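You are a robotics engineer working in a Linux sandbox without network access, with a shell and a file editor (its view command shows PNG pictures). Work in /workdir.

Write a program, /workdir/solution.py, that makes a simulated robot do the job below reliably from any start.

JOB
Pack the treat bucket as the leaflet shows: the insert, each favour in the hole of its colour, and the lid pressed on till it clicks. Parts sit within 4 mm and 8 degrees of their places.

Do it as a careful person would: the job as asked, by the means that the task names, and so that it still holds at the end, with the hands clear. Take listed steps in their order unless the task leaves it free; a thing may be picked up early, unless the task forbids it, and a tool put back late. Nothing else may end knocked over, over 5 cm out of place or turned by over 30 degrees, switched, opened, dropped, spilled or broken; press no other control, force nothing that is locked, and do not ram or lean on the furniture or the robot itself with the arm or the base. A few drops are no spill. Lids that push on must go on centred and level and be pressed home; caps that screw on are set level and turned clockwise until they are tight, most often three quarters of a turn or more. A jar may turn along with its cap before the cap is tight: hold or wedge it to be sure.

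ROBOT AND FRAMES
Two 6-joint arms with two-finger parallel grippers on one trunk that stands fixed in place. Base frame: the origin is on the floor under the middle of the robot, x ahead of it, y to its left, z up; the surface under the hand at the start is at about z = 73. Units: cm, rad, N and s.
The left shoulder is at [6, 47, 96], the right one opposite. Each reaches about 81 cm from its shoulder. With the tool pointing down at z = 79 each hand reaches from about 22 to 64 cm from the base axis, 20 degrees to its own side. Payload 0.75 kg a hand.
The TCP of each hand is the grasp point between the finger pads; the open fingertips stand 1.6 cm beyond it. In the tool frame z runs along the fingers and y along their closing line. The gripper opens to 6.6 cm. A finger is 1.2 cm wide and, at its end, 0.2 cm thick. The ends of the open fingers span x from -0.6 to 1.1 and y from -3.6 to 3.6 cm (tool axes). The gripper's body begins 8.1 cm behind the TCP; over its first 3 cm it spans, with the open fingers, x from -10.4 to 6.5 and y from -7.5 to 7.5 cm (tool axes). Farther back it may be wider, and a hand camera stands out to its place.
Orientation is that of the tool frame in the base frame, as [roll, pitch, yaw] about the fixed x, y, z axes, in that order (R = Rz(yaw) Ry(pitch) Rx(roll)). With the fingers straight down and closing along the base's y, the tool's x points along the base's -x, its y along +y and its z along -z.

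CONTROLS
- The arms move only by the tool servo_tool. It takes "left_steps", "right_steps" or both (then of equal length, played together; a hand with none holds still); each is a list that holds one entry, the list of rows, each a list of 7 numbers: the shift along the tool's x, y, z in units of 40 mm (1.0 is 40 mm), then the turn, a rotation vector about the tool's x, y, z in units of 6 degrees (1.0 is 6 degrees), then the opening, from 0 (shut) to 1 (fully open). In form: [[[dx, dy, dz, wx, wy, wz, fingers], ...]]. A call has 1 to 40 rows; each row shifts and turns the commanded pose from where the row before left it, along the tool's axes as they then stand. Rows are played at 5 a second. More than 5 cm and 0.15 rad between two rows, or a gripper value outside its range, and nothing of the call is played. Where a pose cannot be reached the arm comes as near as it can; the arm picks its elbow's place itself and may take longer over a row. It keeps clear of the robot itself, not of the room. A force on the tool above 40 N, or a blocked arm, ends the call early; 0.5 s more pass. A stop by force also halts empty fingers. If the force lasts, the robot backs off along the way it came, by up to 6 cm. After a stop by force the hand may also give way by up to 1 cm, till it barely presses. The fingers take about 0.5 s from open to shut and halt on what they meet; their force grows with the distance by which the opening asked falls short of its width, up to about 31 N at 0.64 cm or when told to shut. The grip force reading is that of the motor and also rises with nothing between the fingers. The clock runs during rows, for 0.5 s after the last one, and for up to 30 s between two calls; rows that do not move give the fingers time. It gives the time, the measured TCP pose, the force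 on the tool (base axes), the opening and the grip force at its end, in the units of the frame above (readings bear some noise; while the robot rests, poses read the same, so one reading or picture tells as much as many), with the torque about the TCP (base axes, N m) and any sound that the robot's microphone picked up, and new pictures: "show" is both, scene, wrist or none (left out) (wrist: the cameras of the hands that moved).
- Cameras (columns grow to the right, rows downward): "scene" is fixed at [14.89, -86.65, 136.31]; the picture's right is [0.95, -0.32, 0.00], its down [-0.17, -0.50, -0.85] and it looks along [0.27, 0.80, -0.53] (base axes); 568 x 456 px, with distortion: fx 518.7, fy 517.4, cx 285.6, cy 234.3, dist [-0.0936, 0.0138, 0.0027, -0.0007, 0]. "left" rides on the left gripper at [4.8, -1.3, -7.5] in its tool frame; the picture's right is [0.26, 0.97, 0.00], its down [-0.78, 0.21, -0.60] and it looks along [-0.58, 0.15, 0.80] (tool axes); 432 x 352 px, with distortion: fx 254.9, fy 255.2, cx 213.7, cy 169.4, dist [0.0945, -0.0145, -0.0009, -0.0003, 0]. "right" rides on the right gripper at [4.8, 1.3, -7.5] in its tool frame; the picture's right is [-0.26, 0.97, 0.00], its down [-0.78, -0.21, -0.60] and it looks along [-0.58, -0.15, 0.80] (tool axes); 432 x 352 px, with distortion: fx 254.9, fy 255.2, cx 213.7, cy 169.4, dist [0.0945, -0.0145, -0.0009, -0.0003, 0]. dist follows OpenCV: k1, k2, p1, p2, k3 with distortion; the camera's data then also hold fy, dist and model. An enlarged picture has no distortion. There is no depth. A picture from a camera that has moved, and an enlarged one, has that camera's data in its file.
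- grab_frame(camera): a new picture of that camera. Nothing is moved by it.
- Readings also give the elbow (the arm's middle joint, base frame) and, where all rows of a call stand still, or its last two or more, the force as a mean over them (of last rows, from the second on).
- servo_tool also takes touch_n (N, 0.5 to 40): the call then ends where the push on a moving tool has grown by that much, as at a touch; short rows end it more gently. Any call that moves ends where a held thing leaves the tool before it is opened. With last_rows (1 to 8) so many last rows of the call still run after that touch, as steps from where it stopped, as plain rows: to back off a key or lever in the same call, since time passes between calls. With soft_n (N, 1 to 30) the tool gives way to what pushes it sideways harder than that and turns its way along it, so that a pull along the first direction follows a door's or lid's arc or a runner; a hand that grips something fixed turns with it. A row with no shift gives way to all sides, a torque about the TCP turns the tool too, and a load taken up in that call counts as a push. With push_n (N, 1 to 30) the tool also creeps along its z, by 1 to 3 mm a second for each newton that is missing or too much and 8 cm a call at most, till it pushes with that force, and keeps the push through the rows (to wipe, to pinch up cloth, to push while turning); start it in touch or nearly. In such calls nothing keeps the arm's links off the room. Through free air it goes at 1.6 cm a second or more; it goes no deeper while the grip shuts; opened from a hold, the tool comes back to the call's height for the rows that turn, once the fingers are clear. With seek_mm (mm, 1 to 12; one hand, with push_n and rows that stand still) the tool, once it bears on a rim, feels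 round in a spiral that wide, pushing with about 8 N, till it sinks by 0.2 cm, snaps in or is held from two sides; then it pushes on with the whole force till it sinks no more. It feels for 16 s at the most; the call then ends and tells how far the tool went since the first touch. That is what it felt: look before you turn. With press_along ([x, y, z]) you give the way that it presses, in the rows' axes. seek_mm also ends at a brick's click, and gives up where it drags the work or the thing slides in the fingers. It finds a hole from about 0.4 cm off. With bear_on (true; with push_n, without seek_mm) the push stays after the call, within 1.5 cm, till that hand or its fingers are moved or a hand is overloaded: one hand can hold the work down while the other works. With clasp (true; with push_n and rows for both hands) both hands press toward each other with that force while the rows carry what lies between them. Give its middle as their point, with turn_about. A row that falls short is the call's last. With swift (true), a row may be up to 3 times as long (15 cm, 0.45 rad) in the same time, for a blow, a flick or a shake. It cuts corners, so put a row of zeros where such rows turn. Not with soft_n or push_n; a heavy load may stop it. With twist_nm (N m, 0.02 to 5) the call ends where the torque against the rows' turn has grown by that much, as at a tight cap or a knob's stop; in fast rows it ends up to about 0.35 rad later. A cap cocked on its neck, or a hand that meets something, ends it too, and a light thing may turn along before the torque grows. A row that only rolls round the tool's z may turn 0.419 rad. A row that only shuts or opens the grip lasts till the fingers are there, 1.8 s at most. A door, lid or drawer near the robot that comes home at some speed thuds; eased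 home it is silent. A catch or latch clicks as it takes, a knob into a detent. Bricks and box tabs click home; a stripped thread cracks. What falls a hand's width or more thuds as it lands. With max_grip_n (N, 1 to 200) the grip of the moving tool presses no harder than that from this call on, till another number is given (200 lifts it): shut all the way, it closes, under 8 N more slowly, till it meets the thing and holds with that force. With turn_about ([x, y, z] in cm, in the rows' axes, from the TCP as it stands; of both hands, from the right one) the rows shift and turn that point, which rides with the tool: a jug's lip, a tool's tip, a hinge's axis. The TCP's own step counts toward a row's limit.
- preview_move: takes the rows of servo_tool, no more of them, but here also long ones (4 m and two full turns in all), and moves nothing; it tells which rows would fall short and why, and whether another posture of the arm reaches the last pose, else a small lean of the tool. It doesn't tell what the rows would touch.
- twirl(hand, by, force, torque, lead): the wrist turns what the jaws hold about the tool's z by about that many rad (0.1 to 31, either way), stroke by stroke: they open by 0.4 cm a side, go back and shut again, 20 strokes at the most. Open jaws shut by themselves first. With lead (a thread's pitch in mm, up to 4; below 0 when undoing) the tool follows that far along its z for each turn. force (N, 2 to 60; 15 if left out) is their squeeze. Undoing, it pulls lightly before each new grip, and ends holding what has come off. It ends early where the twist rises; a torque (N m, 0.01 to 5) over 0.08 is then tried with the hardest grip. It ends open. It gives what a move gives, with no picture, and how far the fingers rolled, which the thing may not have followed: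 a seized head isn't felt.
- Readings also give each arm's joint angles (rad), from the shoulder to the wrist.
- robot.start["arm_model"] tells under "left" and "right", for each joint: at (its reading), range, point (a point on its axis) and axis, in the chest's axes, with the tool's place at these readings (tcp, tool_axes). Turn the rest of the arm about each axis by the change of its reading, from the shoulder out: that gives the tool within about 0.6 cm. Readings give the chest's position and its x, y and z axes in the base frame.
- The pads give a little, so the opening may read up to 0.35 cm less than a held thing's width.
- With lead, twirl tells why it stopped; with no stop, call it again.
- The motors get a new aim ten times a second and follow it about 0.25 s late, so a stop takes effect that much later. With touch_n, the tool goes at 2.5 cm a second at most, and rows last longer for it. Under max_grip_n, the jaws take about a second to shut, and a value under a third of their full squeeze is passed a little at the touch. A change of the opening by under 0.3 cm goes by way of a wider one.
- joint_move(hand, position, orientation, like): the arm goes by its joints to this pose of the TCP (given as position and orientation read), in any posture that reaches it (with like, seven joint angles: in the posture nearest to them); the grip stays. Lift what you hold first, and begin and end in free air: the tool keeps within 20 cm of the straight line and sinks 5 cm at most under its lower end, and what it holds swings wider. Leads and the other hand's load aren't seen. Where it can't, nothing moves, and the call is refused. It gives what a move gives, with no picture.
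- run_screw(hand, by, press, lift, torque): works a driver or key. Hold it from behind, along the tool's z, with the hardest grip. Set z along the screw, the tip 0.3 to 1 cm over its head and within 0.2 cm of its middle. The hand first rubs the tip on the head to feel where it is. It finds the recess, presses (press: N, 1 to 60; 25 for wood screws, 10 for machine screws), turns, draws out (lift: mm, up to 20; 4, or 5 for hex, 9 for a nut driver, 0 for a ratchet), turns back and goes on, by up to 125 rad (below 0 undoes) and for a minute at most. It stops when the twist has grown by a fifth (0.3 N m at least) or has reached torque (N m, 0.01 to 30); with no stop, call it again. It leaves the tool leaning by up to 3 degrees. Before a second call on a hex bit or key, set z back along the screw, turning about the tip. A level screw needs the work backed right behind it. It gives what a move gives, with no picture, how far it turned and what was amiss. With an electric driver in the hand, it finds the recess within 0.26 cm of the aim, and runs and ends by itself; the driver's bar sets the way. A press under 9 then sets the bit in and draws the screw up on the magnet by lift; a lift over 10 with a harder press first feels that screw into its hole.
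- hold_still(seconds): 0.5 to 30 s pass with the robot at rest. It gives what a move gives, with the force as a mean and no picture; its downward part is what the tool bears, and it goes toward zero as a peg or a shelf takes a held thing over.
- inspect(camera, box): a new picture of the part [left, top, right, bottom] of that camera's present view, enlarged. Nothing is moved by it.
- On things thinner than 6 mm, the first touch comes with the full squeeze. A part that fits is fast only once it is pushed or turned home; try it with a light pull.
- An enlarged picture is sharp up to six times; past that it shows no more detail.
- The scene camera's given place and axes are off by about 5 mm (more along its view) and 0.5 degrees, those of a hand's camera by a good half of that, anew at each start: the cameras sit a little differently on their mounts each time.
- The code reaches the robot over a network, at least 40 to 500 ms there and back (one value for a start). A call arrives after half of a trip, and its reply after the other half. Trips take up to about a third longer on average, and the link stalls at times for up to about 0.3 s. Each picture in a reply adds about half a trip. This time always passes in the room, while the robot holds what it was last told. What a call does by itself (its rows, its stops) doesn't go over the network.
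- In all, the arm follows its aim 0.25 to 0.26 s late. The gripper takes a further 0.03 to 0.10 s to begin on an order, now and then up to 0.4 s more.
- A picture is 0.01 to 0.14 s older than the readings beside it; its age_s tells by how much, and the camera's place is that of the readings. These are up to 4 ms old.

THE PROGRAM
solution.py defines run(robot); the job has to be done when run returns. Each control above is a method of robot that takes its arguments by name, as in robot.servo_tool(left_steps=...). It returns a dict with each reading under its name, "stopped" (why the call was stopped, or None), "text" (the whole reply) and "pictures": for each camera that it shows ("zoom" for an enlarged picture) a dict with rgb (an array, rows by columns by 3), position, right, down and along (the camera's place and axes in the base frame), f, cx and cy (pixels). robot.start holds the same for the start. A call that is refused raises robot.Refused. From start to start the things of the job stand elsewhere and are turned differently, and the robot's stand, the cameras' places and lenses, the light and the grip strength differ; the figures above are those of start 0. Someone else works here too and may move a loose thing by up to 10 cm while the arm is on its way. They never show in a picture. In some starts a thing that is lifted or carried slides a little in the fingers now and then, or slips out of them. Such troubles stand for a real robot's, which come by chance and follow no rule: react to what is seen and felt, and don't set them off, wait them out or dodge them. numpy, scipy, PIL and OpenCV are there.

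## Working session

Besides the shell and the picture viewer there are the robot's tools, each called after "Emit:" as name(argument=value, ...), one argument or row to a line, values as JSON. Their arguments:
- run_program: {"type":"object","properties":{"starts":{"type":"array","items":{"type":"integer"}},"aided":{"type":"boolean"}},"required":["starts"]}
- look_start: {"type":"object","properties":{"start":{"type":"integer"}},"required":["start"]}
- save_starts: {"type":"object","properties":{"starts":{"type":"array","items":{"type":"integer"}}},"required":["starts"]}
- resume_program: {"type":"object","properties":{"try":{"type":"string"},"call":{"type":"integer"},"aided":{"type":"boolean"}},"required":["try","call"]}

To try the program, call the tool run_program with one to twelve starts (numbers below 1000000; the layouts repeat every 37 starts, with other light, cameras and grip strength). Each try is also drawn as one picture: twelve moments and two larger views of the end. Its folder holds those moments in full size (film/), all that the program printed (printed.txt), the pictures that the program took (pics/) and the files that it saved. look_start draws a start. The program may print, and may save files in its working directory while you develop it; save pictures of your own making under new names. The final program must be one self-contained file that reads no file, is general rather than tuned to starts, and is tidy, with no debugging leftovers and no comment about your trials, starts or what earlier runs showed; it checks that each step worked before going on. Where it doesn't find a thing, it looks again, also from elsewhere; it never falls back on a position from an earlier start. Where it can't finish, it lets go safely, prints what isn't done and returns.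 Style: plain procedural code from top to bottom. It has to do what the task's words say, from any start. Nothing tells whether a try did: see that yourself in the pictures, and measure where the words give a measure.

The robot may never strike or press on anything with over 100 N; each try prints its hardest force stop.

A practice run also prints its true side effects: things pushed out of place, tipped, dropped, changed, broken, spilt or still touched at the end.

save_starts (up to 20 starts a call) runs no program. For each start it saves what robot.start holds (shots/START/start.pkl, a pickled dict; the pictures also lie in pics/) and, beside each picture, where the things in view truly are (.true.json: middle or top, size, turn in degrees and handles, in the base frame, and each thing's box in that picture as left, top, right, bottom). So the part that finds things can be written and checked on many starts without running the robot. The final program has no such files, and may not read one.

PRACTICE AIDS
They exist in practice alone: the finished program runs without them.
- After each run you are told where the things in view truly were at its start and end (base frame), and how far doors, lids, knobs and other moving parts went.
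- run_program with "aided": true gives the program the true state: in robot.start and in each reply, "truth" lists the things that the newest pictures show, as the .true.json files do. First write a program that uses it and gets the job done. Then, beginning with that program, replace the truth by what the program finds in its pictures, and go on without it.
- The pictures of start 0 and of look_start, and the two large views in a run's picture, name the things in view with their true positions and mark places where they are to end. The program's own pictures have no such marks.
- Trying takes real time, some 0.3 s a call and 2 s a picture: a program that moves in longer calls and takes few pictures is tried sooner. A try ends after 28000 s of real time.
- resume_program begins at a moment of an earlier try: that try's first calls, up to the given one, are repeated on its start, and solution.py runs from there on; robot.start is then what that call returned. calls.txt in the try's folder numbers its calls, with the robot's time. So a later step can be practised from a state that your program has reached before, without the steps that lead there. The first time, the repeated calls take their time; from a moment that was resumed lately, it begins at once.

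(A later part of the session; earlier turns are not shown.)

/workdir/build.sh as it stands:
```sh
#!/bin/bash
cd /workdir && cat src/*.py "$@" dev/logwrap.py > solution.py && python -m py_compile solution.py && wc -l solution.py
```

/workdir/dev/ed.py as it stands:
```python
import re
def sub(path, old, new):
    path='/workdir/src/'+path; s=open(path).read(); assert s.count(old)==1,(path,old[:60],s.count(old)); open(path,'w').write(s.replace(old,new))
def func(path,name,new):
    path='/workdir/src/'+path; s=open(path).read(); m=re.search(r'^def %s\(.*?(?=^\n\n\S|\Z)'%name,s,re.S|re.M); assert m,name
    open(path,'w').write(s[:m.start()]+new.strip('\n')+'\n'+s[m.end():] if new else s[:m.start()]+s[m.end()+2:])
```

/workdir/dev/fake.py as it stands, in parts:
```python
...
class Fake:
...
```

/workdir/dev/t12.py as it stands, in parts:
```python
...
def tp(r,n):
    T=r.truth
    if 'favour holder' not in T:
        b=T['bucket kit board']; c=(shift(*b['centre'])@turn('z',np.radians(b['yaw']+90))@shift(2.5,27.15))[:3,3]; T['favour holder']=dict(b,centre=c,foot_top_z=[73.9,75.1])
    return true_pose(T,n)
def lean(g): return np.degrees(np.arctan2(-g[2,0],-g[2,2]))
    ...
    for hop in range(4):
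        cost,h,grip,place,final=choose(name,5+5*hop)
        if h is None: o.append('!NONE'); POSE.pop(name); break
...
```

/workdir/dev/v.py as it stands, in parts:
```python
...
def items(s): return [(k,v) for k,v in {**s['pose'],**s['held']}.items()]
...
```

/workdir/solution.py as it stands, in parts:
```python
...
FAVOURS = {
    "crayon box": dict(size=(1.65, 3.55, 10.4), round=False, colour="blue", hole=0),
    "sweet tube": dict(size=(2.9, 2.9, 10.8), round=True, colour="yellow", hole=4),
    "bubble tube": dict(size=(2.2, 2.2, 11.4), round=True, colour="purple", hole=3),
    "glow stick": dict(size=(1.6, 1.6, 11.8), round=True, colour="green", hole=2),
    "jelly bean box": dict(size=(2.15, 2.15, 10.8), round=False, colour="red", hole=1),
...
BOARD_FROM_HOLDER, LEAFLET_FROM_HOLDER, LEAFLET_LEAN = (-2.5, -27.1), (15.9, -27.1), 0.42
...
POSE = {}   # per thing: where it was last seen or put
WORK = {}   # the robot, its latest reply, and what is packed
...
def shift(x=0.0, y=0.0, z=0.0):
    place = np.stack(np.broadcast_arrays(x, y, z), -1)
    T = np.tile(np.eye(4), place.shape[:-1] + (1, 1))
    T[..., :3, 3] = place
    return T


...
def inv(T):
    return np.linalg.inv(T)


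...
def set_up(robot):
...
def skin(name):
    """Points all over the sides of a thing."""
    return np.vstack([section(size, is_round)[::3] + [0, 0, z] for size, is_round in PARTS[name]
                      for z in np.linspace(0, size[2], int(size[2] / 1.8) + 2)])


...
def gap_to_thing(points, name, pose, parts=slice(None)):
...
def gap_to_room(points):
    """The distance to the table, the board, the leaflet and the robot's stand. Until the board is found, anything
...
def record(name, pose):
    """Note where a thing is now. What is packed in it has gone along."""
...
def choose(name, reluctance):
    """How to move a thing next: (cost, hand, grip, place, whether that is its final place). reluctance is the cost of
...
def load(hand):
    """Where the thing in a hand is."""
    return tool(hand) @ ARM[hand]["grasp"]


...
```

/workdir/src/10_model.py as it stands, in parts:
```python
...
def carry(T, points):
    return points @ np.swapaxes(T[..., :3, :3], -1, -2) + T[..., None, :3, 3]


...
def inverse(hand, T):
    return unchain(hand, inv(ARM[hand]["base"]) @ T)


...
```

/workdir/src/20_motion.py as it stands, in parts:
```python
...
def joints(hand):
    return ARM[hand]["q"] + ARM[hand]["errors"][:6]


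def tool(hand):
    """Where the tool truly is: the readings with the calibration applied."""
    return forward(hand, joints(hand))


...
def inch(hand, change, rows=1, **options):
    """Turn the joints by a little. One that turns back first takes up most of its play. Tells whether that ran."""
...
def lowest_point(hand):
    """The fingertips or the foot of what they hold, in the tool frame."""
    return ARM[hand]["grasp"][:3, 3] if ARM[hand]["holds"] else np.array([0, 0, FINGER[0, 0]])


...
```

```bash
cd /workdir/dev && python - <<'E'
from ed import *
func('20_motion.py','settle','''
def settle(hand, goal, tolerance):
    """Bring the lowest point of the tool or its load to where the goal pose has it. The joints stick and slip, so the
    tolerance widens from step to step. Tells whether it came near."""
    tip = lowest_point(hand)[None]
    for within in np.linspace(tolerance, 0.5, 7):
        if np.linalg.norm(carry(goal, tip) - carry(tool(hand), tip)) < within:
            return True
        if not inch(hand, inverse(hand, goal) - joints(hand)):
            break
    return False
''')
E
sed -i 's/choose(name,5+5\*hop)/choose(name,5+5*hop,[])/' t12.py; cd ..; ./build.sh; export OMP_NUM_THREADS=1; (python dev/t12.py $(seq 0 18) > out/p1.txt 2>&1 &); timeout 570 python dev/t12.py $(seq 19 36) > out/p2.txt 2>&1; sleep 5; cat out/p1.txt out/p2.txt | cut -c1-170
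```

```text
1556 solution.py
0 |ins l0:7 R0:0 |cra l25:6 R-10:2 |swe l0:6 R0:2 |bub l25:6 R0:1 |glo l0:6 R0:0 |jel l15:6 R0:2 |lid R0:1 1038 17s
1 |ins l0:7 R5:0 |cra l0:6 R-5:3 |swe l5:6 R0:2 |bub l20:6 R0:1 |glo l0:5 R0:0 |jel l10:6 R0:2 |lid R0:1 1000 15s
2 |ins R-5:1 |cra l15:6 R-10:2 |swe l90:10 R0:2 |bub r25:6 R5:1 |glo l10:6 R0:0 |jel l35:8 R0:2 |lid R0:1 904 13s
3 |ins r35:8 R0:0 |cra l30:7 R-10:2 |swe l0:6 R0:2 |bub l25:6 R5:2 |glo l0:5 R5:1 |jel l15:6 R0:2 |lid R0:1 990 14s
4 |ins R0:0 |cra l10:6 R-10:2 |swe l0:6 R5:2 |bub r30:6 R0:1 |glo l0:6 R0:0 |jel l35:7 R0:2 |lid R0:1 836 12s
5 |ins R10:2 |cra l0:6 R-10:2 |swe l10:6 R0:2 |bub l25:6 R0:1 |glo l0:6 R0:0 |jel l15:6 R0:2 |lid R0:1 941 16s
6 |ins R-5:1 |cra l0:6 R-10:2 |swe l40:8 R0:2 |bub r25:6 R5:1 |glo l10:6 R0:0 |jel l40:8 R0:2 |lid R0:1 906 14s
7 |ins R15:4 |cra l5:6 R-10:2 |swe R-10:4 |bub r25:6 R0:1 |glo l0:6 R0:0 |jel l15:6 R0:2 |lid R0:1 746 11s
8 |ins l0:7 R0:0 |cra l30:7 R-10:2 |swe l75:10 R0:2 |bub l25:6 R0:1 |glo l0:6 R0:0 |jel l15:6 R0:2 |lid R0:1 1021 14s
9 |ins R10:1 |cra l10:6 R-10:2 |swe l0:5 R5:2 |bub l25:6 R0:1 |glo l0:5 R0:0 |jel l20:6 R0:2 |lid R0:1 902 12s
10 |ins R0:0 |cra l20:6 R-10:2 |swe l0:6 R0:2 |bub R-10:3 |glo l0:6 R0:0 |jel l25:6 R0:2 |lid R0:1 861 13s
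11 |ins R15:5 |cra r15:11 R-10:2 |swe l20:6 R0:2 |bub l25:6 R0:1 |glo l0:6 R0:0 |jel l15:6 R0:2 |lid R0:1 899 11s
12 |ins R15:5 |cra l0:6 R-10:2 |swe l0:6 R0:2 |bub l25:7 R0:1 |glo l0:6 R0:0 |jel l20:6 R0:2 |lid R0:1 966 12s
13 |ins R10:2 |cra l0:6 R-10:2 |swe l35:7 R0:2 |bub l35:7 R0:1 |glo l5:6 R5:0 |jel l30:7 R0:2 |lid R0:1 932 12s
14 |ins R0:0 |cra l60:9 R-10:2 |swe l15:6 R0:2 |bub r25:6 R0:1 |glo l10:6 R0:0 |jel l35:8 R0:2 |lid R0:1 909 13s
15 |ins R10:2 |cra l0:6 R-5:3 |swe l75:10 R0:2 |bub r25:6 R0:1 |glo l0:5 R0:0 |jel l15:6 R0:2 |lid R0:1 933 12s
16 |ins R10:1 |cra l0:6 R-5:3 |swe l0:5 R0:2 |bub r25:6 R0:1 |glo l0:6 R0:0 |jel l15:6 R0:2 |lid R0:1 872 14s
17 |ins L-10:3 |cra l0:7 R-5:4 |swe L0:3 |bub L5:3 |glo l0:6 R-5:1 |jel l0:7 R0:2 |lid R0:1 757 10s
19 |ins l0:8 R10:2 |cra l0:6 R-10:2 |swe l30:6 R0:2 |bub l35:8 R-10:3 |glo l10:6 R-5:1 |jel l40:7 R0:2 |lid R0:2 1099 11s
20 |ins l0:6 R0:0 |cra l0:6 R-10:2 |swe R-10:5 |bub l25:6 R0:1 |glo l0:5 R5:0 |jel l15:6 R0:2 |lid R0:1 940 12s
21 |ins R-10:3 |cra l5:6 R-10:2 |swe l15:6 R0:2 |bub R0:1 |glo l0:6 R0:0 |jel R5:4 |lid R0:2 748 11s
22 |ins R10:3 |cra l0:6 R-10:2 |swe l0:5 R0:2 |bub l20:6 R0:1 |glo l0:5 R0:0 |jel l10:6 R0:2 |lid R0:1 971 16s
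23 |ins l0:7 R5:1 |cra l0:6 R-10:2 |swe l0:6 R0:3 |bub l30:6 R-10:5 |glo l0:6 R-10:2 |jel l20:6 R0:2 |lid R5:2 1076 16s
24 |ins l0:6 R0:0 |cra l5:6 R-10:2 |swe l0:6 R0:2 |bub l25:6 R0:1 |glo l0:5 R0:0 |jel l15:6 R0:2 |lid R0:1 1022 18s
25 |ins R-5:1 |cra l0:6 R-10:2 |swe l0:6 R0:2 |bub r25:6 R0:1 |glo l10:6 R0:0 |jel l40:8 R0:2 |lid R0:1 935 15s
26 |ins l0:8 R-10:2 |cra l35:7 R-10:2 |swe l10:6 R0:2 |bub l20:6 R5:1 |glo l0:6 R5:0 |jel l10:6 R0:2 |lid R0:1 1026 15s
27 |ins L-5:1 |cra l90:15 L-10:3 |swe l75:12 L0:2 |bub L-10:4 |glo l0:8 R5:1 |jel L0:4 |lid R0:1 814 8s
28 |ins r60:11 R0:0 |cra R-10:3 |swe R0:2 |bub r35:7 R0:1 |glo l0:6 R0:0 |jel l15:6 R0:2 |lid R0:1 816 12s
29 |ins l0:7 R5:1 |cra l5:6 R-5:3 |swe l0:6 R0:2 |bub l10:6 R5:2 |glo l0:6 R-5:1 |jel l0:6 R0:2 |lid R0:1 1044 15s
30 |ins R0:0 |cra l0:6 R-10:2 |swe l0:6 R0:2 |bub R-10:2 |glo l5:6 R0:0 |jel r35:7 R0:2 |lid R0:1 795 10s
31 |ins r45:9 R0:0 |cra l0:6 R-10:2 |swe R0:2 |bub l35:7 R0:1 |glo l0:6 R0:0 |jel l25:6 R0:2 |lid R0:1 945 11s
32 |ins R0:0 |cra l0:6 R-10:2 |swe l0:5 R0:2 |bub l25:6 R0:1 |glo l0:6 R0:0 |jel l15:6 R0:2 |lid R0:1 950 14s
33 |ins l0:6 R0:0 |cra l5:6 R-10:2 |swe l0:5 R0:2 |bub R-10:3 |glo l0:5 R5:0 |jel l0:6 R0:2 |lid R0:1 949 15s
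34 |ins L-15:5 |cra l0:6 R-10:2 |swe l0:6 R0:2 |bub L5:3 |glo l0:5 R5:0 |jel l0:6 R0:2 |lid R0:1 814 12s
35 |ins l0:7 R0:0 |cra l0:6 R-10:2 |swe l10:6 R0:2 |bub l25:6 R5:1 |glo l0:6 R0:0 |jel l20:6 R0:2 |lid R0:1 1010 16s
36 |ins l0:8 R5:1 |cra l0:6 R-10:2 |swe l50:14 R0:3 |bub l35:7 R-10:2 |glo l5:6 R5:1 |jel l30:7 R0:2 |lid R0:1 1070 12s
```

```bash
cd /workdir && cat > dev/t33.py <<'E'
# planner test with one loose thing moved by 5 to 10 cm just before its turn (the bucket: at a random step)
from t12 import *
rng=np.random.default_rng(int(sys.argv[1]))
for it in range(int(sys.argv[2])):
  n=int(rng.integers(37)); r=Fake(n)
  for f in glob.glob(f'/workdir/shots/{n}/pics/*.true.json'):
    for t in json.load(open(f))['things']: r.truth.setdefault(t['name'],t)
  set_up(r); o=[]
  for k in ['holder','bucket','lid','insert',*FAVOURS]: POSE[k]=tp(r,k)
  who=rng.choice(['insert','insert','lid','bucket','bucket','crayon box','sweet tube']); order=['insert',*FAVOURS,'lid']
  when=who if who!='bucket' else rng.choice(order)
  for name in order:
    if name==when:
      for _ in range(300):
        a=rng.uniform(0,6.28); d=rng.uniform(5,10); P=shift(d*np.cos(a),d*np.sin(a))@POSE[who]
        pts=carry(P,skin(who)); b=abs(carry(inv(POSE['holder']@shift(*BOARD_FROM_HOLDER)),pts))
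        if min(gap_to_thing(pts,k,p).min() for k,p in POSE.items() if k!=who and k not in WORK['packed'])>1 and b[:,0].max()<29 and b[:,1].max()<43 and gap_to_room(pts+[0,0,2]).min()>0.5 and pts[:,0].min()>19: record(who,P); o.append('[%s %.0f,%.0f]'%(who[:3],P[0,3],P[1,3])); break
    o.append('|'+name[:3])
    for hop in range(4):
        cost,h,grip,place,final=choose(name,5+5*hop,[])
        if h is None: o.append('!NONE'); POSE.pop(name); break
        o.append('%s%.0f:%.0f'%(h[0].upper() if final else h[0],lean(grip),cost)); POSE[name]=place
        if final: WORK['packed'].append(name); break
    else: o.append('!HOPS')
    if 'insert' not in POSE: break
  print(n,' '.join(o),flush=True)
E
export OMP_NUM_THREADS=1; (python dev/t33.py 1 200 > out/p3.txt 2>&1 &); tail -1 out/p1.txt | cut -c1-150; cat build.sh | tail -1; wc -l solution.py
```

```text
18 |ins R-10:3 |cra l0:6 R-10:2 |swe l35:7 R0:2 |bub l25:6 R0:1 |glo l0:5 R0:0 |jel l15:6 R0:2 |lid R0:1 1024 13s
cd /workdir && cat src/*.py "$@" dev/logwrap.py > solution.py && python -m py_compile solution.py && wc -l solution.py
1556 solution.py
```

Emit:
run_program(
  starts=[39,40,79,43,45,46,48,51,54,58,65,105],
  aided=true,
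)

```text
start 39: the program ran to its end; ended at 938 s after 750 calls; force stops 0; side effects: none; picture: runs/019_start39/film.png
truly, at the start (base frame, cm): treat bucket middle [43.1, -18.9, 81.1], turned -90.0 degrees; card insert middle [38.8, 2.6, 79.9], turned -65.0 degrees; bubble tube middle [53.7, -3.7, 79.8], turned -90.0 degrees; sweet tube middle [52.9, 31.3, 74.5], turned -178.0 degrees; crayon box middle [61.7, 23.7, 79.1], turned -62.0 degrees; jelly bean box middle [53.8, 2.1, 79.5], turned -90.0 degrees; glow stick middle [53.9, 13.7, 80.0], turned -90.0 degrees; bucket lid middle [38.9, -41.3, 75.8], turned 110.0 degrees; bucket kit board middle [51.1, -19.0, 73.4], turned -90.0 degrees; winding peg middle [51.0, 57.2, 76.1], turned -90.0 degrees; winding peg middle [46.5, 52.8, 76.1], turned -90.0 degrees; crank handle middle [55.5, 57.2, 77.3], turned -90.0 degrees; winding peg middle [51.0, 52.8, 76.1], turned -90.0 degrees; spool spindle middle [55.5, 52.8, 79.0], turned -90.0 degrees; favour holder middle [53.8, 8.2, 74.5], turned -90.0 degrees; leaflet middle [69.5, -19.1, 87.2], turned -90.0 degrees
truly, at the end (base frame, cm): treat bucket middle [43.3, -18.8, 81.1], turned -90.0 degrees; card insert middle [43.2, -18.8, 80.8], turned 120.0 degrees; bubble tube middle [45.0, -14.6, 80.7], turned 125.0 degrees; sweet tube middle [39.8, -15.7, 80.4], turned -98.0 degrees; crayon box middle [39.4, -21.2, 80.2], turned -60.0 degrees; jelly bean box middle [44.3, -23.3, 80.4], turned 102.0 degrees; glow stick middle [47.8, -19.3, 80.9], turned -6.0 degrees; bucket lid middle [43.3, -18.8, 89.4], turned 126.0 degrees; winding peg middle [46.5, 52.8, 76.1], turned -90.0 degrees; winding peg middle [46.5, 57.2, 76.1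], turned -90.0 degrees; winding peg middle [51.0, 52.8, 76.1], turned -90.0 degrees; winding peg middle [51.0, 57.2, 76.1], turned -90.0 degrees; spool spindle middle [55.5, 52.8, 79.0], turned -90.0 degrees; ball of twine middle [37.6, -70.5, 76.6], turned -83.0 degrees; crank handle middle [55.5, 57.2, 77.3], turned -90.0 degrees; cauldron shade middle [47.5, -67.5, 74.6], turned -90.0 degrees

start 40: the program ran to its end; ended at 885 s after 683 calls; force stops 0; side effects: none; picture: runs/019_start40/film.png
truly, at the start (base frame, cm): treat bucket middle [43.7, -9.4, 81.1], turned -90.0 degrees; card insert middle [37.1, 12.1, 79.9], turned -173.0 degrees; bubble tube middle [54.1, 6.0, 79.8], turned -90.0 degrees; sweet tube middle [43.6, 29.7, 79.3], turned 78.0 degrees; crayon box middle [63.0, 17.9, 79.1], turned -142.0 degrees; jelly bean box middle [54.1, 11.8, 79.5], turned -90.0 degrees; glow stick middle [54.1, 23.4, 80.0], turned -90.0 degrees; bucket lid middle [41.3, -33.7, 75.8], turned 178.0 degrees; favour holder middle [54.1, 17.8, 74.5], turned -90.0 degrees; bucket kit board middle [51.7, -9.4, 73.4], turned -90.0 degrees; leaflet middle [70.1, -9.3, 87.2], turned -90.0 degrees
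truly, at the end (base frame, cm): treat bucket middle [43.8, -9.1, 81.1], turned -89.0 degrees; card insert middle [43.7, -9.2, 80.8], turned 106.0 degrees; bubble tube middle [46.6, -5.6, 80.7], turned -115.0 degrees; sweet tube middle [41.2, -5.3, 80.4], turned -76.0 degrees; crayon box middle [39.3, -10.5, 80.2], turned 106.0 degrees; jelly bean box middle [43.6, -13.9, 80.4], turned -92.0 degrees; glow stick middle [48.1, -10.8, 80.9], turned -7.0 degrees; bucket lid middle [43.8, -9.1, 89.4], turned -151.0 degrees; ball of twine middle [37.2, -58.9, 76.6], turned -74.0 degrees; cauldron shade middle [52.5, -57.5, 74.6], turned -90.0 degrees; winding peg middle [51.5, 62.8, 76.1], turned -90.0 degrees; pumpkin shade middle [51.5, -64.8, 74.9], turned -70.0 degrees; winding peg middle [51.5, 67.2, 76.1], turned -90.0 degrees

start 79: the program ran to its end; ended at 1014 s after 687 calls; force stops 0; side effects: none; picture: runs/019_start79/film.png
truly, at the start (base frame, cm): treat bucket middle [39.0, -14.5, 81.1], turned -90.0 degrees; card insert middle [34.5, 7.0, 79.9], turned -65.0 degrees; bubble tube middle [49.5, 0.8, 79.8], turned -90.0 degrees; sweet tube middle [58.7, 21.6, 79.3], turned -80.0 degrees; crayon box middle [31.4, 19.8, 79.1], turned -12.0 degrees; jelly bean box middle [49.5, 6.6, 79.5], turned -90.0 degrees; glow stick middle [49.5, 18.2, 80.0], turned -90.0 degrees; bucket lid middle [34.4, -36.1, 75.8], turned 16.0 degrees; bucket kit board middle [47.0, -14.5, 73.4], turned -90.0 degrees; favour holder middle [49.5, 12.6, 74.5], turned -90.0 degrees; leaflet middle [65.4, -14.5, 87.2], turned -90.0 degrees
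truly, at the end (base frame, cm): treat bucket middle [38.9, -14.5, 81.1], turned -90.0 degrees; card insert middle [38.9, -14.6, 80.8], turned -74.0 degrees; bubble tube middle [36.2, -18.2, 80.7], turned -114.0 degrees; sweet tube middle [41.6, -18.5, 80.4], turned -47.0 degrees; crayon box middle [43.3, -13.3, 80.2], turned 106.0 degrees; jelly bean box middle [39.0, -10.0, 80.4], turned -2.0 degrees; glow stick middle [34.6, -13.0, 80.9], turned 148.0 degrees; bucket lid middle [38.9, -14.5, 89.4], turned 53.0 degrees; winding peg middle [46.5, 57.8, 76.1], turned -90.0 degrees; ball of twine middle [30.4, -66.3, 76.6], turned -103.0 degrees; winding peg middle [46.5, 62.2, 76.1], turned -90.0 degrees; winding peg middle [51.0, 57.8, 76.1], turned -90.0 degrees; winding peg middle [51.0, 62.2, 76.1], turned -90.0 degrees; cauldron shade middle [47.5, -62.5, 74.6], turned -90.0 degrees; spool spindle middle [55.5, 57.8, 79.0], turned -90.0 degrees; crank handle middle [55.5, 62.2, 77.3], turned -90.0 degrees

start 43: the program ran to its end; ended at 865 s after 588 calls; force stops 0; side effects: none; picture: runs/019_start43/film.png
truly, at the start (base frame, cm): treat bucket middle [44.0, -19.5, 81.1], turned -90.0 degrees; card insert middle [39.5, 2.0, 79.9], turned -65.0 degrees; bubble tube middle [54.5, -4.2, 79.8], turned -90.0 degrees; sweet tube middle [63.3, 10.0, 79.3], turned -102.0 degrees; crayon box middle [45.5, 19.6, 79.1], turned 63.0 degrees; jelly bean box middle [54.5, 1.6, 79.5], turned -90.0 degrees; glow stick middle [54.5, 13.2, 80.0], turned -90.0 degrees; bucket lid middle [40.0, -46.7, 75.8], turned 0.0 degrees; favour holder middle [54.5, 7.7, 74.5], turned -90.0 degrees; bucket kit board middle [52.0, -19.5, 73.4],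 turned -90.0 degrees; leaflet middle [70.4, -19.5, 87.2], turned -90.0 degrees
truly, at the end (base frame, cm): treat bucket middle [44.2, -19.4, 81.1], turned -90.0 degrees; card insert middle [44.2, -19.3, 80.8], turned 105.0 degrees; bubble tube middle [47.1, -15.7, 80.7], turned -71.0 degrees; sweet tube middle [41.8, -15.4, 80.4], turned 113.0 degrees; crayon box middle [39.8, -20.5, 80.2], turned -76.0 degrees; jelly bean box middle [44.0, -24.0, 80.4], turned 177.0 degrees; glow stick middle [48.6, -20.9, 80.9], turned -21.0 degrees; bucket lid middle [44.2, -19.4, 89.4], turned 34.0 degrees; winding peg middle [51.5, 52.8, 76.1], turned -90.0 degrees; winding peg middle [51.5, 57.2, 76.1], turned -90.0 degrees; ball of twine middle [40.7, -70.7, 76.6], turned -109.0 degrees

start 45: the program ran to its end; ended at 967 s after 671 calls; force stops 0; side effects: none; picture: runs/019_start45/film.png
truly, at the start (base frame, cm): treat bucket middle [35.0, -15.3, 81.1], turned -18.0 degrees; card insert middle [32.1, 16.9, 79.9], turned 160.0 degrees; bubble tube middle [49.5, 0.8, 79.8], turned -90.0 degrees; sweet tube middle [58.9, 35.3, 74.5], turned -7.0 degrees; crayon box middle [57.4, 10.9, 79.1], turned -114.0 degrees; jelly bean box middle [49.5, 6.6, 79.5], turned -90.0 degrees; glow stick middle [49.5, 18.2, 80.0], turned -90.0 degrees; bucket lid middle [42.6, -40.5, 75.8], turned -175.0 degrees; favour holder middle [49.5, 12.6, 74.5], turned -90.0 degrees; bucket kit board middle [47.0, -14.5, 73.4], turned -90.0 degrees
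truly, at the end (base frame, cm): treat bucket middle [35.2, -15.2, 81.1], turned -18.0 degrees; card insert middle [35.1, -15.1, 80.8], turned 134.0 degrees; bubble tube middle [35.9, -10.5, 80.7], turned 94.0 degrees; sweet tube middle [31.0, -12.9, 80.4], turned 92.0 degrees; crayon box middle [31.8, -18.4, 80.2], turned 134.0 degrees; jelly bean box middle [37.2, -19.3, 80.4], turned 116.0 degrees; glow stick middle [39.7, -14.5, 80.9], turned -3.0 degrees; bucket lid middle [35.2, -15.2, 89.4], turned -144.0 degrees; ball of twine middle [32.1, -65.0, 76.6], turned -106.0 degrees; winding peg middle [46.5, 57.8, 76.1], turned -90.0 degrees; winding peg middle [46.5, 62.2, 76.1], turned -90.0 degrees; winding peg middle [51.0, 57.8, 76.1], turned -90.0 degrees; cauldron shade middle [47.5, -62.5, 74.6], turned -90.0 degrees; winding peg middle [51.0, 62.2, 76.1], turned -90.0 degrees; spool spindle middle [55.5, 57.8, 79.0], turned -90.0 degrees; crank handle middle [55.5, 62.2, 77.3], turned -90.0 degrees

start 46: the program ran to its end; ended at 882 s after 620 calls; force stops 0; side effects: none; picture: runs/019_start46/film.png
truly, at the start (base frame, cm): treat bucket middle [40.1, -16.5, 81.1], turned 96.0 degrees; card insert middle [36.3, 4.8, 79.9], turned 45.0 degrees; bubble tube middle [52.1, 2.0, 79.8], turned -89.0 degrees; sweet tube middle [44.5, 29.2, 79.3], turned -128.0 degrees; crayon box middle [57.8, 20.9, 79.1], turned 36.0 degrees; jelly bean box middle [52.1, 7.8, 79.5], turned -89.0 degrees; glow stick middle [52.0, 19.4, 80.0], turned -89.0 degrees; bucket lid middle [44.7, -40.2, 75.8], turned 6.0 degrees; favour holder middle [52.0, 13.8, 74.5], turned -89.0 degrees; bucket kit board middle [49.8, -13.4, 73.4], turned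 -89.0 degrees; leaflet middle [68.1, -13.2, 87.2], turned -89.0 degrees
truly, at the end (base frame, cm): treat bucket middle [40.4, -16.4, 81.1], turned 97.0 degrees; card insert middle [40.4, -16.3, 80.8], turned 30.0 degrees; bubble tube middle [44.6, -18.2, 80.7], turned 5.0 degrees; sweet tube middle [43.4, -12.9, 80.4], turned -168.0 degrees; crayon box middle [38.1, -12.4, 80.2], turned -150.0 degrees; jelly bean box middle [36.0, -17.4, 80.4], turned -168.0 degrees; glow stick middle [40.0, -20.9, 80.9], turned -96.0 degrees; bucket lid middle [40.4, -16.4, 89.4], turned 37.0 degrees; winding peg middle [46.5, 57.8, 76.1], turned -90.0 degrees; winding peg middle [46.5, 62.2, 76.1], turned -90.0 degrees; winding peg middle [51.0, 57.8, 76.1], turned -90.0 degrees; winding peg middle [51.0, 62.2, 76.1], turned -90.0 degrees; cauldron shade middle [47.5, -62.5, 74.6], turned -90.0 degrees; spool spindle middle [55.5, 57.8, 79.0], turned -90.0 degrees; crank handle middle [55.5, 62.2, 77.3], turned -90.0 degrees

start 48: the program ran to its end; ended at 992 s after 611 calls; force stops 0; side effects: none; picture: runs/019_start48/film.png
truly, at the start (base frame, cm): treat bucket middle [41.2, -13.4, 81.1], turned -88.0 degrees; card insert middle [34.7, 10.4, 79.9], turned 144.0 degrees; bubble tube middle [51.3, 2.2, 79.8], turned -88.0 degrees; sweet tube middle [58.6, 12.9, 79.3], turned 85.0 degrees; crayon box middle [54.0, -4.6, 79.1], turned 44.0 degrees; jelly bean box middle [51.1, 8.0, 79.5], turned -88.0 degrees; glow stick middle [50.7, 19.6, 80.0], turned -88.0 degrees; bucket lid middle [41.1, -43.4, 75.8], turned 30.0 degrees; favour holder middle [50.9, 14.0, 74.5], turned -88.0 degrees; bucket kit board middle [49.2, -13.2,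 73.4], turned -88.0 degrees; leaflet middle [67.6, -12.6, 87.2], turned -88.0 degrees
truly, at the end (base frame, cm): treat bucket middle [41.4, -13.1, 81.1], turned -89.0 degrees; card insert middle [41.5, -13.1, 80.8], turned 119.0 degrees; bubble tube middle [43.4, -8.9, 80.7], turned 99.0 degrees; sweet tube middle [38.1, -10.0, 80.4], turned -77.0 degrees; jelly bean box middle [42.4, -17.6, 80.4], turned 101.0 degrees; glow stick middle [46.1, -13.7, 80.9], turned -5.0 degrees; bucket lid middle [41.4, -13.1, 89.4], turned 74.0 degrees; winding peg middle [46.5, 57.8, 76.1], turned -90.0 degrees; ball of twine middle [36.4, -65.3, 76.6], turned -99.0 degrees; winding peg middle [51.0, 57.8, 76.1], turned -90.0 degrees; cauldron shade middle [47.5, -62.5, 74.6], turned -90.0 degrees; winding peg middle [51.0, 62.2, 76.1], turned -90.0 degrees

start 51: the program ran to its end; ended at 1028 s after 665 calls; force stops 0; side effects: none; picture: runs/019_start51/film.png
truly, at the start (base frame, cm): treat bucket middle [42.8, -22.7, 81.1], turned 88.0 degrees; card insert middle [37.1, -1.9, 79.9], turned 67.0 degrees; bubble tube middle [54.5, -4.2, 79.8], turned -90.0 degrees; sweet tube middle [60.7, 21.0, 79.3], turned -24.0 degrees; crayon box middle [49.8, 31.4, 74.8], turned 0.0 degrees; jelly bean box middle [54.5, 1.6, 79.5], turned -90.0 degrees; glow stick middle [54.5, 13.2, 80.0], turned -90.0 degrees; bucket lid middle [45.0, -45.7, 75.8], turned 94.0 degrees; bucket kit board middle [52.0, -19.5, 73.4], turned -90.0 degrees; leaflet middle [70.4, -19.5, 87.2], turned -90.0 degrees; favour holder middle [54.5, 7.6, 74.5], turned -90.0 degrees
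truly, at the end (base frame, cm): treat bucket middle [43.0, -22.8, 81.1], turned 89.0 degrees; card insert middle [43.0, -22.9, 80.8], turned 45.0 degrees; bubble tube middle [47.7, -23.6, 80.7], turned 30.0 degrees; sweet tube middle [45.1, -18.9, 80.4], turned 135.0 degrees; crayon box middle [39.8, -19.5, 80.2], turned 45.0 degrees; jelly bean box middle [38.9, -25.0, 80.4], turned -63.0 degrees; glow stick middle [43.8, -27.4, 80.9], turned -80.0 degrees; bucket lid middle [43.0, -22.8, 89.4], turned 128.0 degrees; winding peg middle [51.5, 52.8, 76.1], turned -90.0 degrees; winding peg middle [51.5, 57.2, 76.1], turned -90.0 degrees; winding peg middle [56.0, 52.8, 76.1], turned -90.0 degrees; ball of twine middle [35.1, -71.7, 76.6], turned -80.0 degrees; winding peg middle [56.0, 57.2, 76.1], turned -90.0 degrees; spool spindle middle [60.5, 52.8, 79.0], turned -90.0 degrees; crank handle middle [60.5, 57.2, 77.3], turned -90.0 degrees

start 54: the program ran to its end; ended at 840 s after 550 calls; force stops 0; side effects: none; picture: runs/019_start54/film.png
truly, at the start (base frame, cm): treat bucket middle [37.9, -4.4, 81.1], turned 159.0 degrees; card insert middle [36.4, 19.6, 79.9], turned -7.0 degrees; bubble tube middle [53.5, 12.1, 79.8], turned -90.0 degrees; sweet tube middle [48.4, 34.6, 79.3], turned 79.0 degrees; crayon box middle [42.1, 37.4, 79.1], turned -12.0 degrees; jelly bean box middle [53.6, 17.9, 79.5], turned -90.0 degrees; glow stick middle [53.6, 29.5, 80.0], turned -90.0 degrees; bucket lid middle [36.3, -26.9, 75.8], turned -90.0 degrees; bucket kit board middle [51.0, -3.2, 73.4], turned -90.0 degrees; favour holder middle [53.6, 24.0, 74.5], turned -90.0 degrees; leaflet middle [69.4, -3.2, 87.2], turned -90.0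 degrees
truly, at the end (base frame, cm): treat bucket middle [38.4, -3.4, 81.1], turned 162.0 degrees; card insert middle [38.5, -3.4, 80.8], turned 124.0 degrees; bubble tube middle [40.1, 0.9, 80.7], turned 163.0 degrees; sweet tube middle [34.8, -0.7, 80.4], turned 38.0 degrees; crayon box middle [34.7, -6.1, 80.2], turned 124.0 degrees; jelly bean box middle [39.8, -7.8, 80.4], turned 106.0 degrees; glow stick middle [43.1, -3.7, 80.9], turned -108.0 degrees; bucket lid middle [38.4, -3.4, 89.4], turned -56.0 degrees; ball of twine middle [36.0, -56.3, 76.6], turned -78.0 degrees; cauldron shade middle [52.5, -52.5, 74.6], turned -90.0 degrees; pumpkin shade middle [51.5, -59.8, 74.9], turned -70.0 degrees

start 58: the program ran to its end; ended at 890 s after 660 calls; force stops 0; side effects: none; picture: runs/019_start58/film.png
truly, at the start (base frame, cm): treat bucket middle [41.1, -24.5, 81.1], turned 3.0 degrees; card insert middle [27.5, 11.9, 79.9], turned 67.0 degrees; bubble tube middle [44.6, -7.0, 79.8], turned -88.0 degrees; sweet tube middle [52.5, 7.8, 79.3], turned -165.0 degrees; crayon box middle [52.4, 14.2, 79.1], turned -69.0 degrees; jelly bean box middle [44.4, -1.2, 79.5], turned -88.0 degrees; glow stick middle [44.1, 10.4, 80.0], turned -88.0 degrees; bucket lid middle [29.9, -47.2, 75.8], turned -74.0 degrees; favour holder middle [44.3, 4.9, 74.5], turned -88.0 degrees; bucket kit board middle [42.6, -22.4, 73.4], turned -88.0 degrees; leaflet middle [60.9, -21.8, 87.2], turned -88.0 degrees
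truly, at the end (base frame, cm): treat bucket middle [41.1, -24.4, 81.1], turned 3.0 degrees; card insert middle [41.1, -24.3, 80.8], turned 29.0 degrees; bubble tube middle [45.3, -26.2, 80.7], turned 23.0 degrees; sweet tube middle [44.3, -20.9, 80.4], turned 149.0 degrees; crayon box middle [38.8, -20.2, 80.2], turned -151.0 degrees; jelly bean box middle [36.6, -25.3, 80.4], turned 12.0 degrees; glow stick middle [40.6, -28.9, 80.9], turned -72.0 degrees; bucket lid middle [41.1, -24.4, 89.4], turned -51.0 degrees; winding peg middle [41.5, 47.8, 76.1], turned -90.0 degrees; winding peg middle [41.5, 52.2, 76.1], turned -90.0 degrees; winding peg middle [46.0, 47.8, 76.1], turned -90.0 degrees; winding peg middle [46.0, 52.2, 76.1], turned -90.0 degrees; spool spindle middle [50.5, 47.8, 79.0], turned -90.0 degrees; bucket kit board middle [42.6, -22.4, 73.4], turned -88.0 degrees; ball of twine middle [28.4, -73.6, 76.6], turned -70.0 degrees

start 65: the program ran to its end; ended at 933 s after 630 calls; force stops 0; side effects: none; picture: runs/019_start65/film.png
truly, at the start (base frame, cm): treat bucket middle [34.2, -13.3, 81.1], turned -82.0 degrees; card insert middle [34.9, 22.7, 79.9], turned -116.0 degrees; bubble tube middle [51.3, 1.8, 79.8], turned -89.0 degrees; sweet tube middle [30.6, 1.6, 79.3], turned -139.0 degrees; crayon box middle [37.3, 4.3, 79.1], turned 165.0 degrees; jelly bean box middle [51.1, 7.6, 79.5], turned -89.0 degrees; glow stick middle [50.9, 19.2, 80.0], turned -89.0 degrees; bucket lid middle [44.0, -43.3, 75.8], turned 89.0 degrees; favour holder middle [51.0, 13.6, 74.5], turned -89.0 degrees; bucket kit board middle [49.1, -13.6, 73.4], turned -89.0 degrees; leaflet middle [67.5, -13.2, 87.2], turned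 -89.0 degrees
truly, at the end (base frame, cm): treat bucket middle [38.9, -6.5, 81.1], turned -84.0 degrees; card insert middle [39.0, -6.5, 80.8], turned 61.0 degrees; bubble tube middle [43.6, -5.8, 80.7], turned -12.0 degrees; sweet tube middle [39.8, -2.1, 80.4], turned -16.0 degrees; crayon box middle [34.9, -4.2, 80.2], turned 61.0 degrees; jelly bean box middle [35.7, -9.7, 80.4], turned 133.0 degrees; glow stick middle [41.0, -10.6, 80.9], turned -77.0 degrees; bucket lid middle [38.9, -6.5, 89.4], turned 134.0 degrees; ball of twine middle [29.1, -66.0, 76.6], turned -116.0 degrees; winding peg middle [46.5, 57.8, 76.1], turned -90.0 degrees; winding peg middle [46.5, 62.2, 76.1], turned -90.0 degrees; winding peg middle [51.0, 57.8, 76.1], turned -90.0 degrees; cauldron shade middle [47.5, -62.5, 74.6], turned -90.0 degrees; winding peg middle [51.0, 62.2, 76.1], turned -90.0 degrees; spool spindle middle [55.5, 57.8, 79.0], turned -90.0 degrees; crank handle middle [55.5, 62.2, 77.3], turned -90.0 degrees

start 105: the program ran to its end; ended at 996 s after 700 calls; force stops 0; side effects: none; picture: runs/019_start105/film.png
truly, at the start (base frame, cm): treat bucket middle [41.6, -13.5, 81.1], turned -11.0 degrees; card insert middle [38.1, 16.1, 79.9], turned 126.0 degrees; bubble tube middle [54.3, 1.3, 79.8], turned -90.0 degrees; sweet tube middle [36.3, 1.0, 79.3], turned -85.0 degrees; crayon box middle [59.3, 28.9, 79.1], turned -117.0 degrees; jelly bean box middle [54.3, 7.1, 79.5], turned -90.0 degrees; glow stick middle [54.3, 18.7, 80.0], turned -90.0 degrees; bucket lid middle [42.7, -45.9, 75.8], turned -16.0 degrees; bucket kit board middle [51.8, -14.0, 73.4], turned -90.0 degrees; favour holder middle [54.3, 13.1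, 74.5], turned -90.0 degrees; leaflet middle [70.2, -14.0, 87.2], turned -90.0 degrees
truly, at the end (base frame, cm): treat bucket middle [41.7, -13.4, 81.1], turned -10.0 degrees; card insert middle [41.7, -13.4, 80.8], turned -165.0 degrees; bubble tube middle [38.0, -10.6, 80.7], turned 141.0 degrees; sweet tube middle [37.8, -15.9, 80.4], turned -113.0 degrees; crayon box middle [42.9, -17.8, 80.2], turned -165.0 degrees; jelly bean box middle [46.3, -13.5, 80.4], turned -3.0 degrees; glow stick middle [43.3, -9.0, 80.9], turned 70.0 degrees; bucket lid middle [41.7, -13.4, 89.4], turned 30.0 degrees; ball of twine middle [39.0, -65.8, 76.6], turned -82.0 degrees; winding peg middle [51.5, 57.8, 76.1], turned -90.0 degrees; winding peg middle [51.5, 62.2, 76.1], turned -90.0 degrees; winding peg middle [56.0, 57.8, 76.1], turned -90.0 degrees; cauldron shade middle [52.5, -62.5, 74.6], turned -90.0 degrees; winding peg middle [56.0, 62.2, 76.1], turned -90.0 degrees
```

```bash
cd /workdir; ls; wc -l src/*.py; grep -c . out/p3.txt; grep '!NONE\|!HOPS' out/p3.txt | head -20; tail -5 out/p3.txt
```

```text
__pycache__
build.sh
dev
old
out
pics
runs
shots
solution.py
src
start0
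  179 src/10_model.py
  155 src/20_motion.py
  203 src/30_vision.py
  171 src/35_find.py
  179 src/40_plan.py
  145 src/42_look.py
  123 src/45_choose.py
  360 src/50_main.py
 1515 total
107
6 |ins R-5:1 |cra l0:6 R-10:2 [swe 72,7] |swe !NONE |bub r25:6 R5:1 |glo l10:6 R0:0 |jel l40:8 R0:2 |lid R0:1
15 |ins R10:2 |cra l0:6 R-5:3 |swe l75:10 R0:2 |bub r25:6 R0:1 |glo l0:5 R0:0 |jel l15:6 R0:2 [lid 45,-45] |lid R0:1
26 |ins l0:8 R-10:2 [cra 65,26] |cra l20:7 R-10:2 |swe l10:6 R0:2 |bub l20:6 R5:1 |glo l0:6 R5:0 |jel l10:6 R0:2 |lid R0:1
29 |ins l0:7 R5:1 |cra l5:6 R-5:3 [swe 43,26] |swe l0:6 R0:2 |bub l10:6 R5:2 |glo l0:6 R-5:1 |jel l0:6 R0:2 |lid R0:1
24 [ins 32,20] |ins l0:6 R0:0 |cra l5:6 R-10:2 |swe l0:6 R0:2 |bub l25:6 R0:1 |glo l0:5 R0:0 |jel l15:6 R0:2 |lid R0:1
11 |ins R15:5 |cra r15:11 R-10:2 |swe l20:6 R0:2 |bub l25:6 R0:1 |glo l0:6 R0:0 |jel l15:6 R0:2 [lid 45,-38] |lid R0:1
```

```bash
cd /workdir; cat dev/an.sh; dev/an.sh 019 "watch\|seek" 12 2>&1 | cut -c1-220 | head -120
```

```text
#!/bin/bash
# an.sh RUNPREFIX : the irregular events of each try
for d in /workdir/runs/$1_start*; do echo "== $(basename $d) $(grep -c CHOOSE $d/dbg.txt) chooses, $(tail -1 $d/dbg.txt | cut -d']' -f1)] $(cat $d/printed.txt | head -2)"
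grep "BLOCKED\|FAILED\|MOVED\|DROPPED\|${2:-press}\|failed\|STOPPED\|REACH\|NO ROUTE\|out of view\|Error\|inf \|thud" $d/dbg.txt | sed 's/array(//; s/  */ /g; s/\[ /[/g' | cut -c1-120 | head -${3:-14}; done
== 019_start105 12 chooses, [695 986s] 
[85 213s] watch bucket [34, 35] None
[119 262s] watch glow stick [41, 42] [7.2 16.13 0.41]
[224 401s] BLOCKED 0 [0.25 -0.11 -0.02] 67
[570 854s] BLOCKED 0 [0.14 0.03 -0.01] 149
[595 876s] BLOCKED 0 [0. 0.08 -0.02] 158
[622 900s] BLOCKED 0 [-0.02 0.07 -0.14] 167
== 019_start39 12 chooses, [745 929s] 
[565 774s] aim: out of view [147]
[590 791s] BLOCKED 0 [-0.02 0.01 -0.37] 150
[600 801s] aim: out of view [156]
[621 815s] BLOCKED 0 [0.03 -0.11 -0.4 ] 159
[647 836s] BLOCKED 0 [0.08 0.03 -0.42] 168
[655 841s] aim: out of view [173]
[673 856s] BLOCKED 0.12 [0.29 0.06 -0.48] 177
[673 856s] PUT FAILED 2.08
[683 865s] aim: out of view [183]
== 019_start40 13 chooses, [679 876s] 
[224 356s] BLOCKED 0 [0.04 -0.2 -0.07] 67
[424 587s] BLOCKED 0 [0.28 0.43 -0.02] 116
[432 592s] aim: out of view [121]
== 019_start43 12 chooses, [583 856s] 
== 019_start45 13 chooses, [666 958s] 
== 019_start46 12 chooses, [615 872s] 
[195 338s] BLOCKED 0 [0.11 0.1 -0.04] 60
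[291 462s] aim: out of view [85]
== 019_start48 12 chooses, [606 981s] 
== 019_start51 12 chooses, [660 1018s] 
[591 934s] BLOCKED 0 [0.07 0.06 0.28] 156
== 019_start54 10 chooses, [545 829s] 
[482 756s] aim: out of view [124]
== 019_start58 10 chooses, [655 881s] 
[457 687s] aim: out of view [122]
[459 690s] aim: out of view [123]
[475 702s] BLOCKED 0 [0.08 -0.02 -0.03] 126
[485 713s] aim: out of view [132]
[501 725s] BLOCKED 0 [0.17 0.11 0.03] 135
[509 731s] aim: out of view [140]
[511 736s] aim: out of view [141]
[531 752s] BLOCKED 0 [0.05 0.04 -0.38] 144
[539 758s] aim: out of view [149]
[541 762s] aim: out of view [150]
[561 777s] BLOCKED 0.12 [0.15 -0.05 -0.41] 153
[561 777s] PUT FAILED 2.06
== 019_start65 13 chooses, [625 923s] 
[84 201s] watch bucket [34, 35] None
[117 248s] watch bucket [41, 42] [4.69 6.93 0.06]
[117 248s] MOVED bucket [4.69 6.93 0.06] [41, 42]
[231 405s] BLOCKED 0 [0.12 -0.02 -0.03] 71
== 019_start79 12 chooses, [682 1004s] 
[282 492s] BLOCKED 0 [0.16 0.03 -0.02] 80
[571 883s] BLOCKED 0 [0.12 0.01 -0.02] 149
[599 909s] BLOCKED 0 [0.14 0.12 -0.02] 158
```

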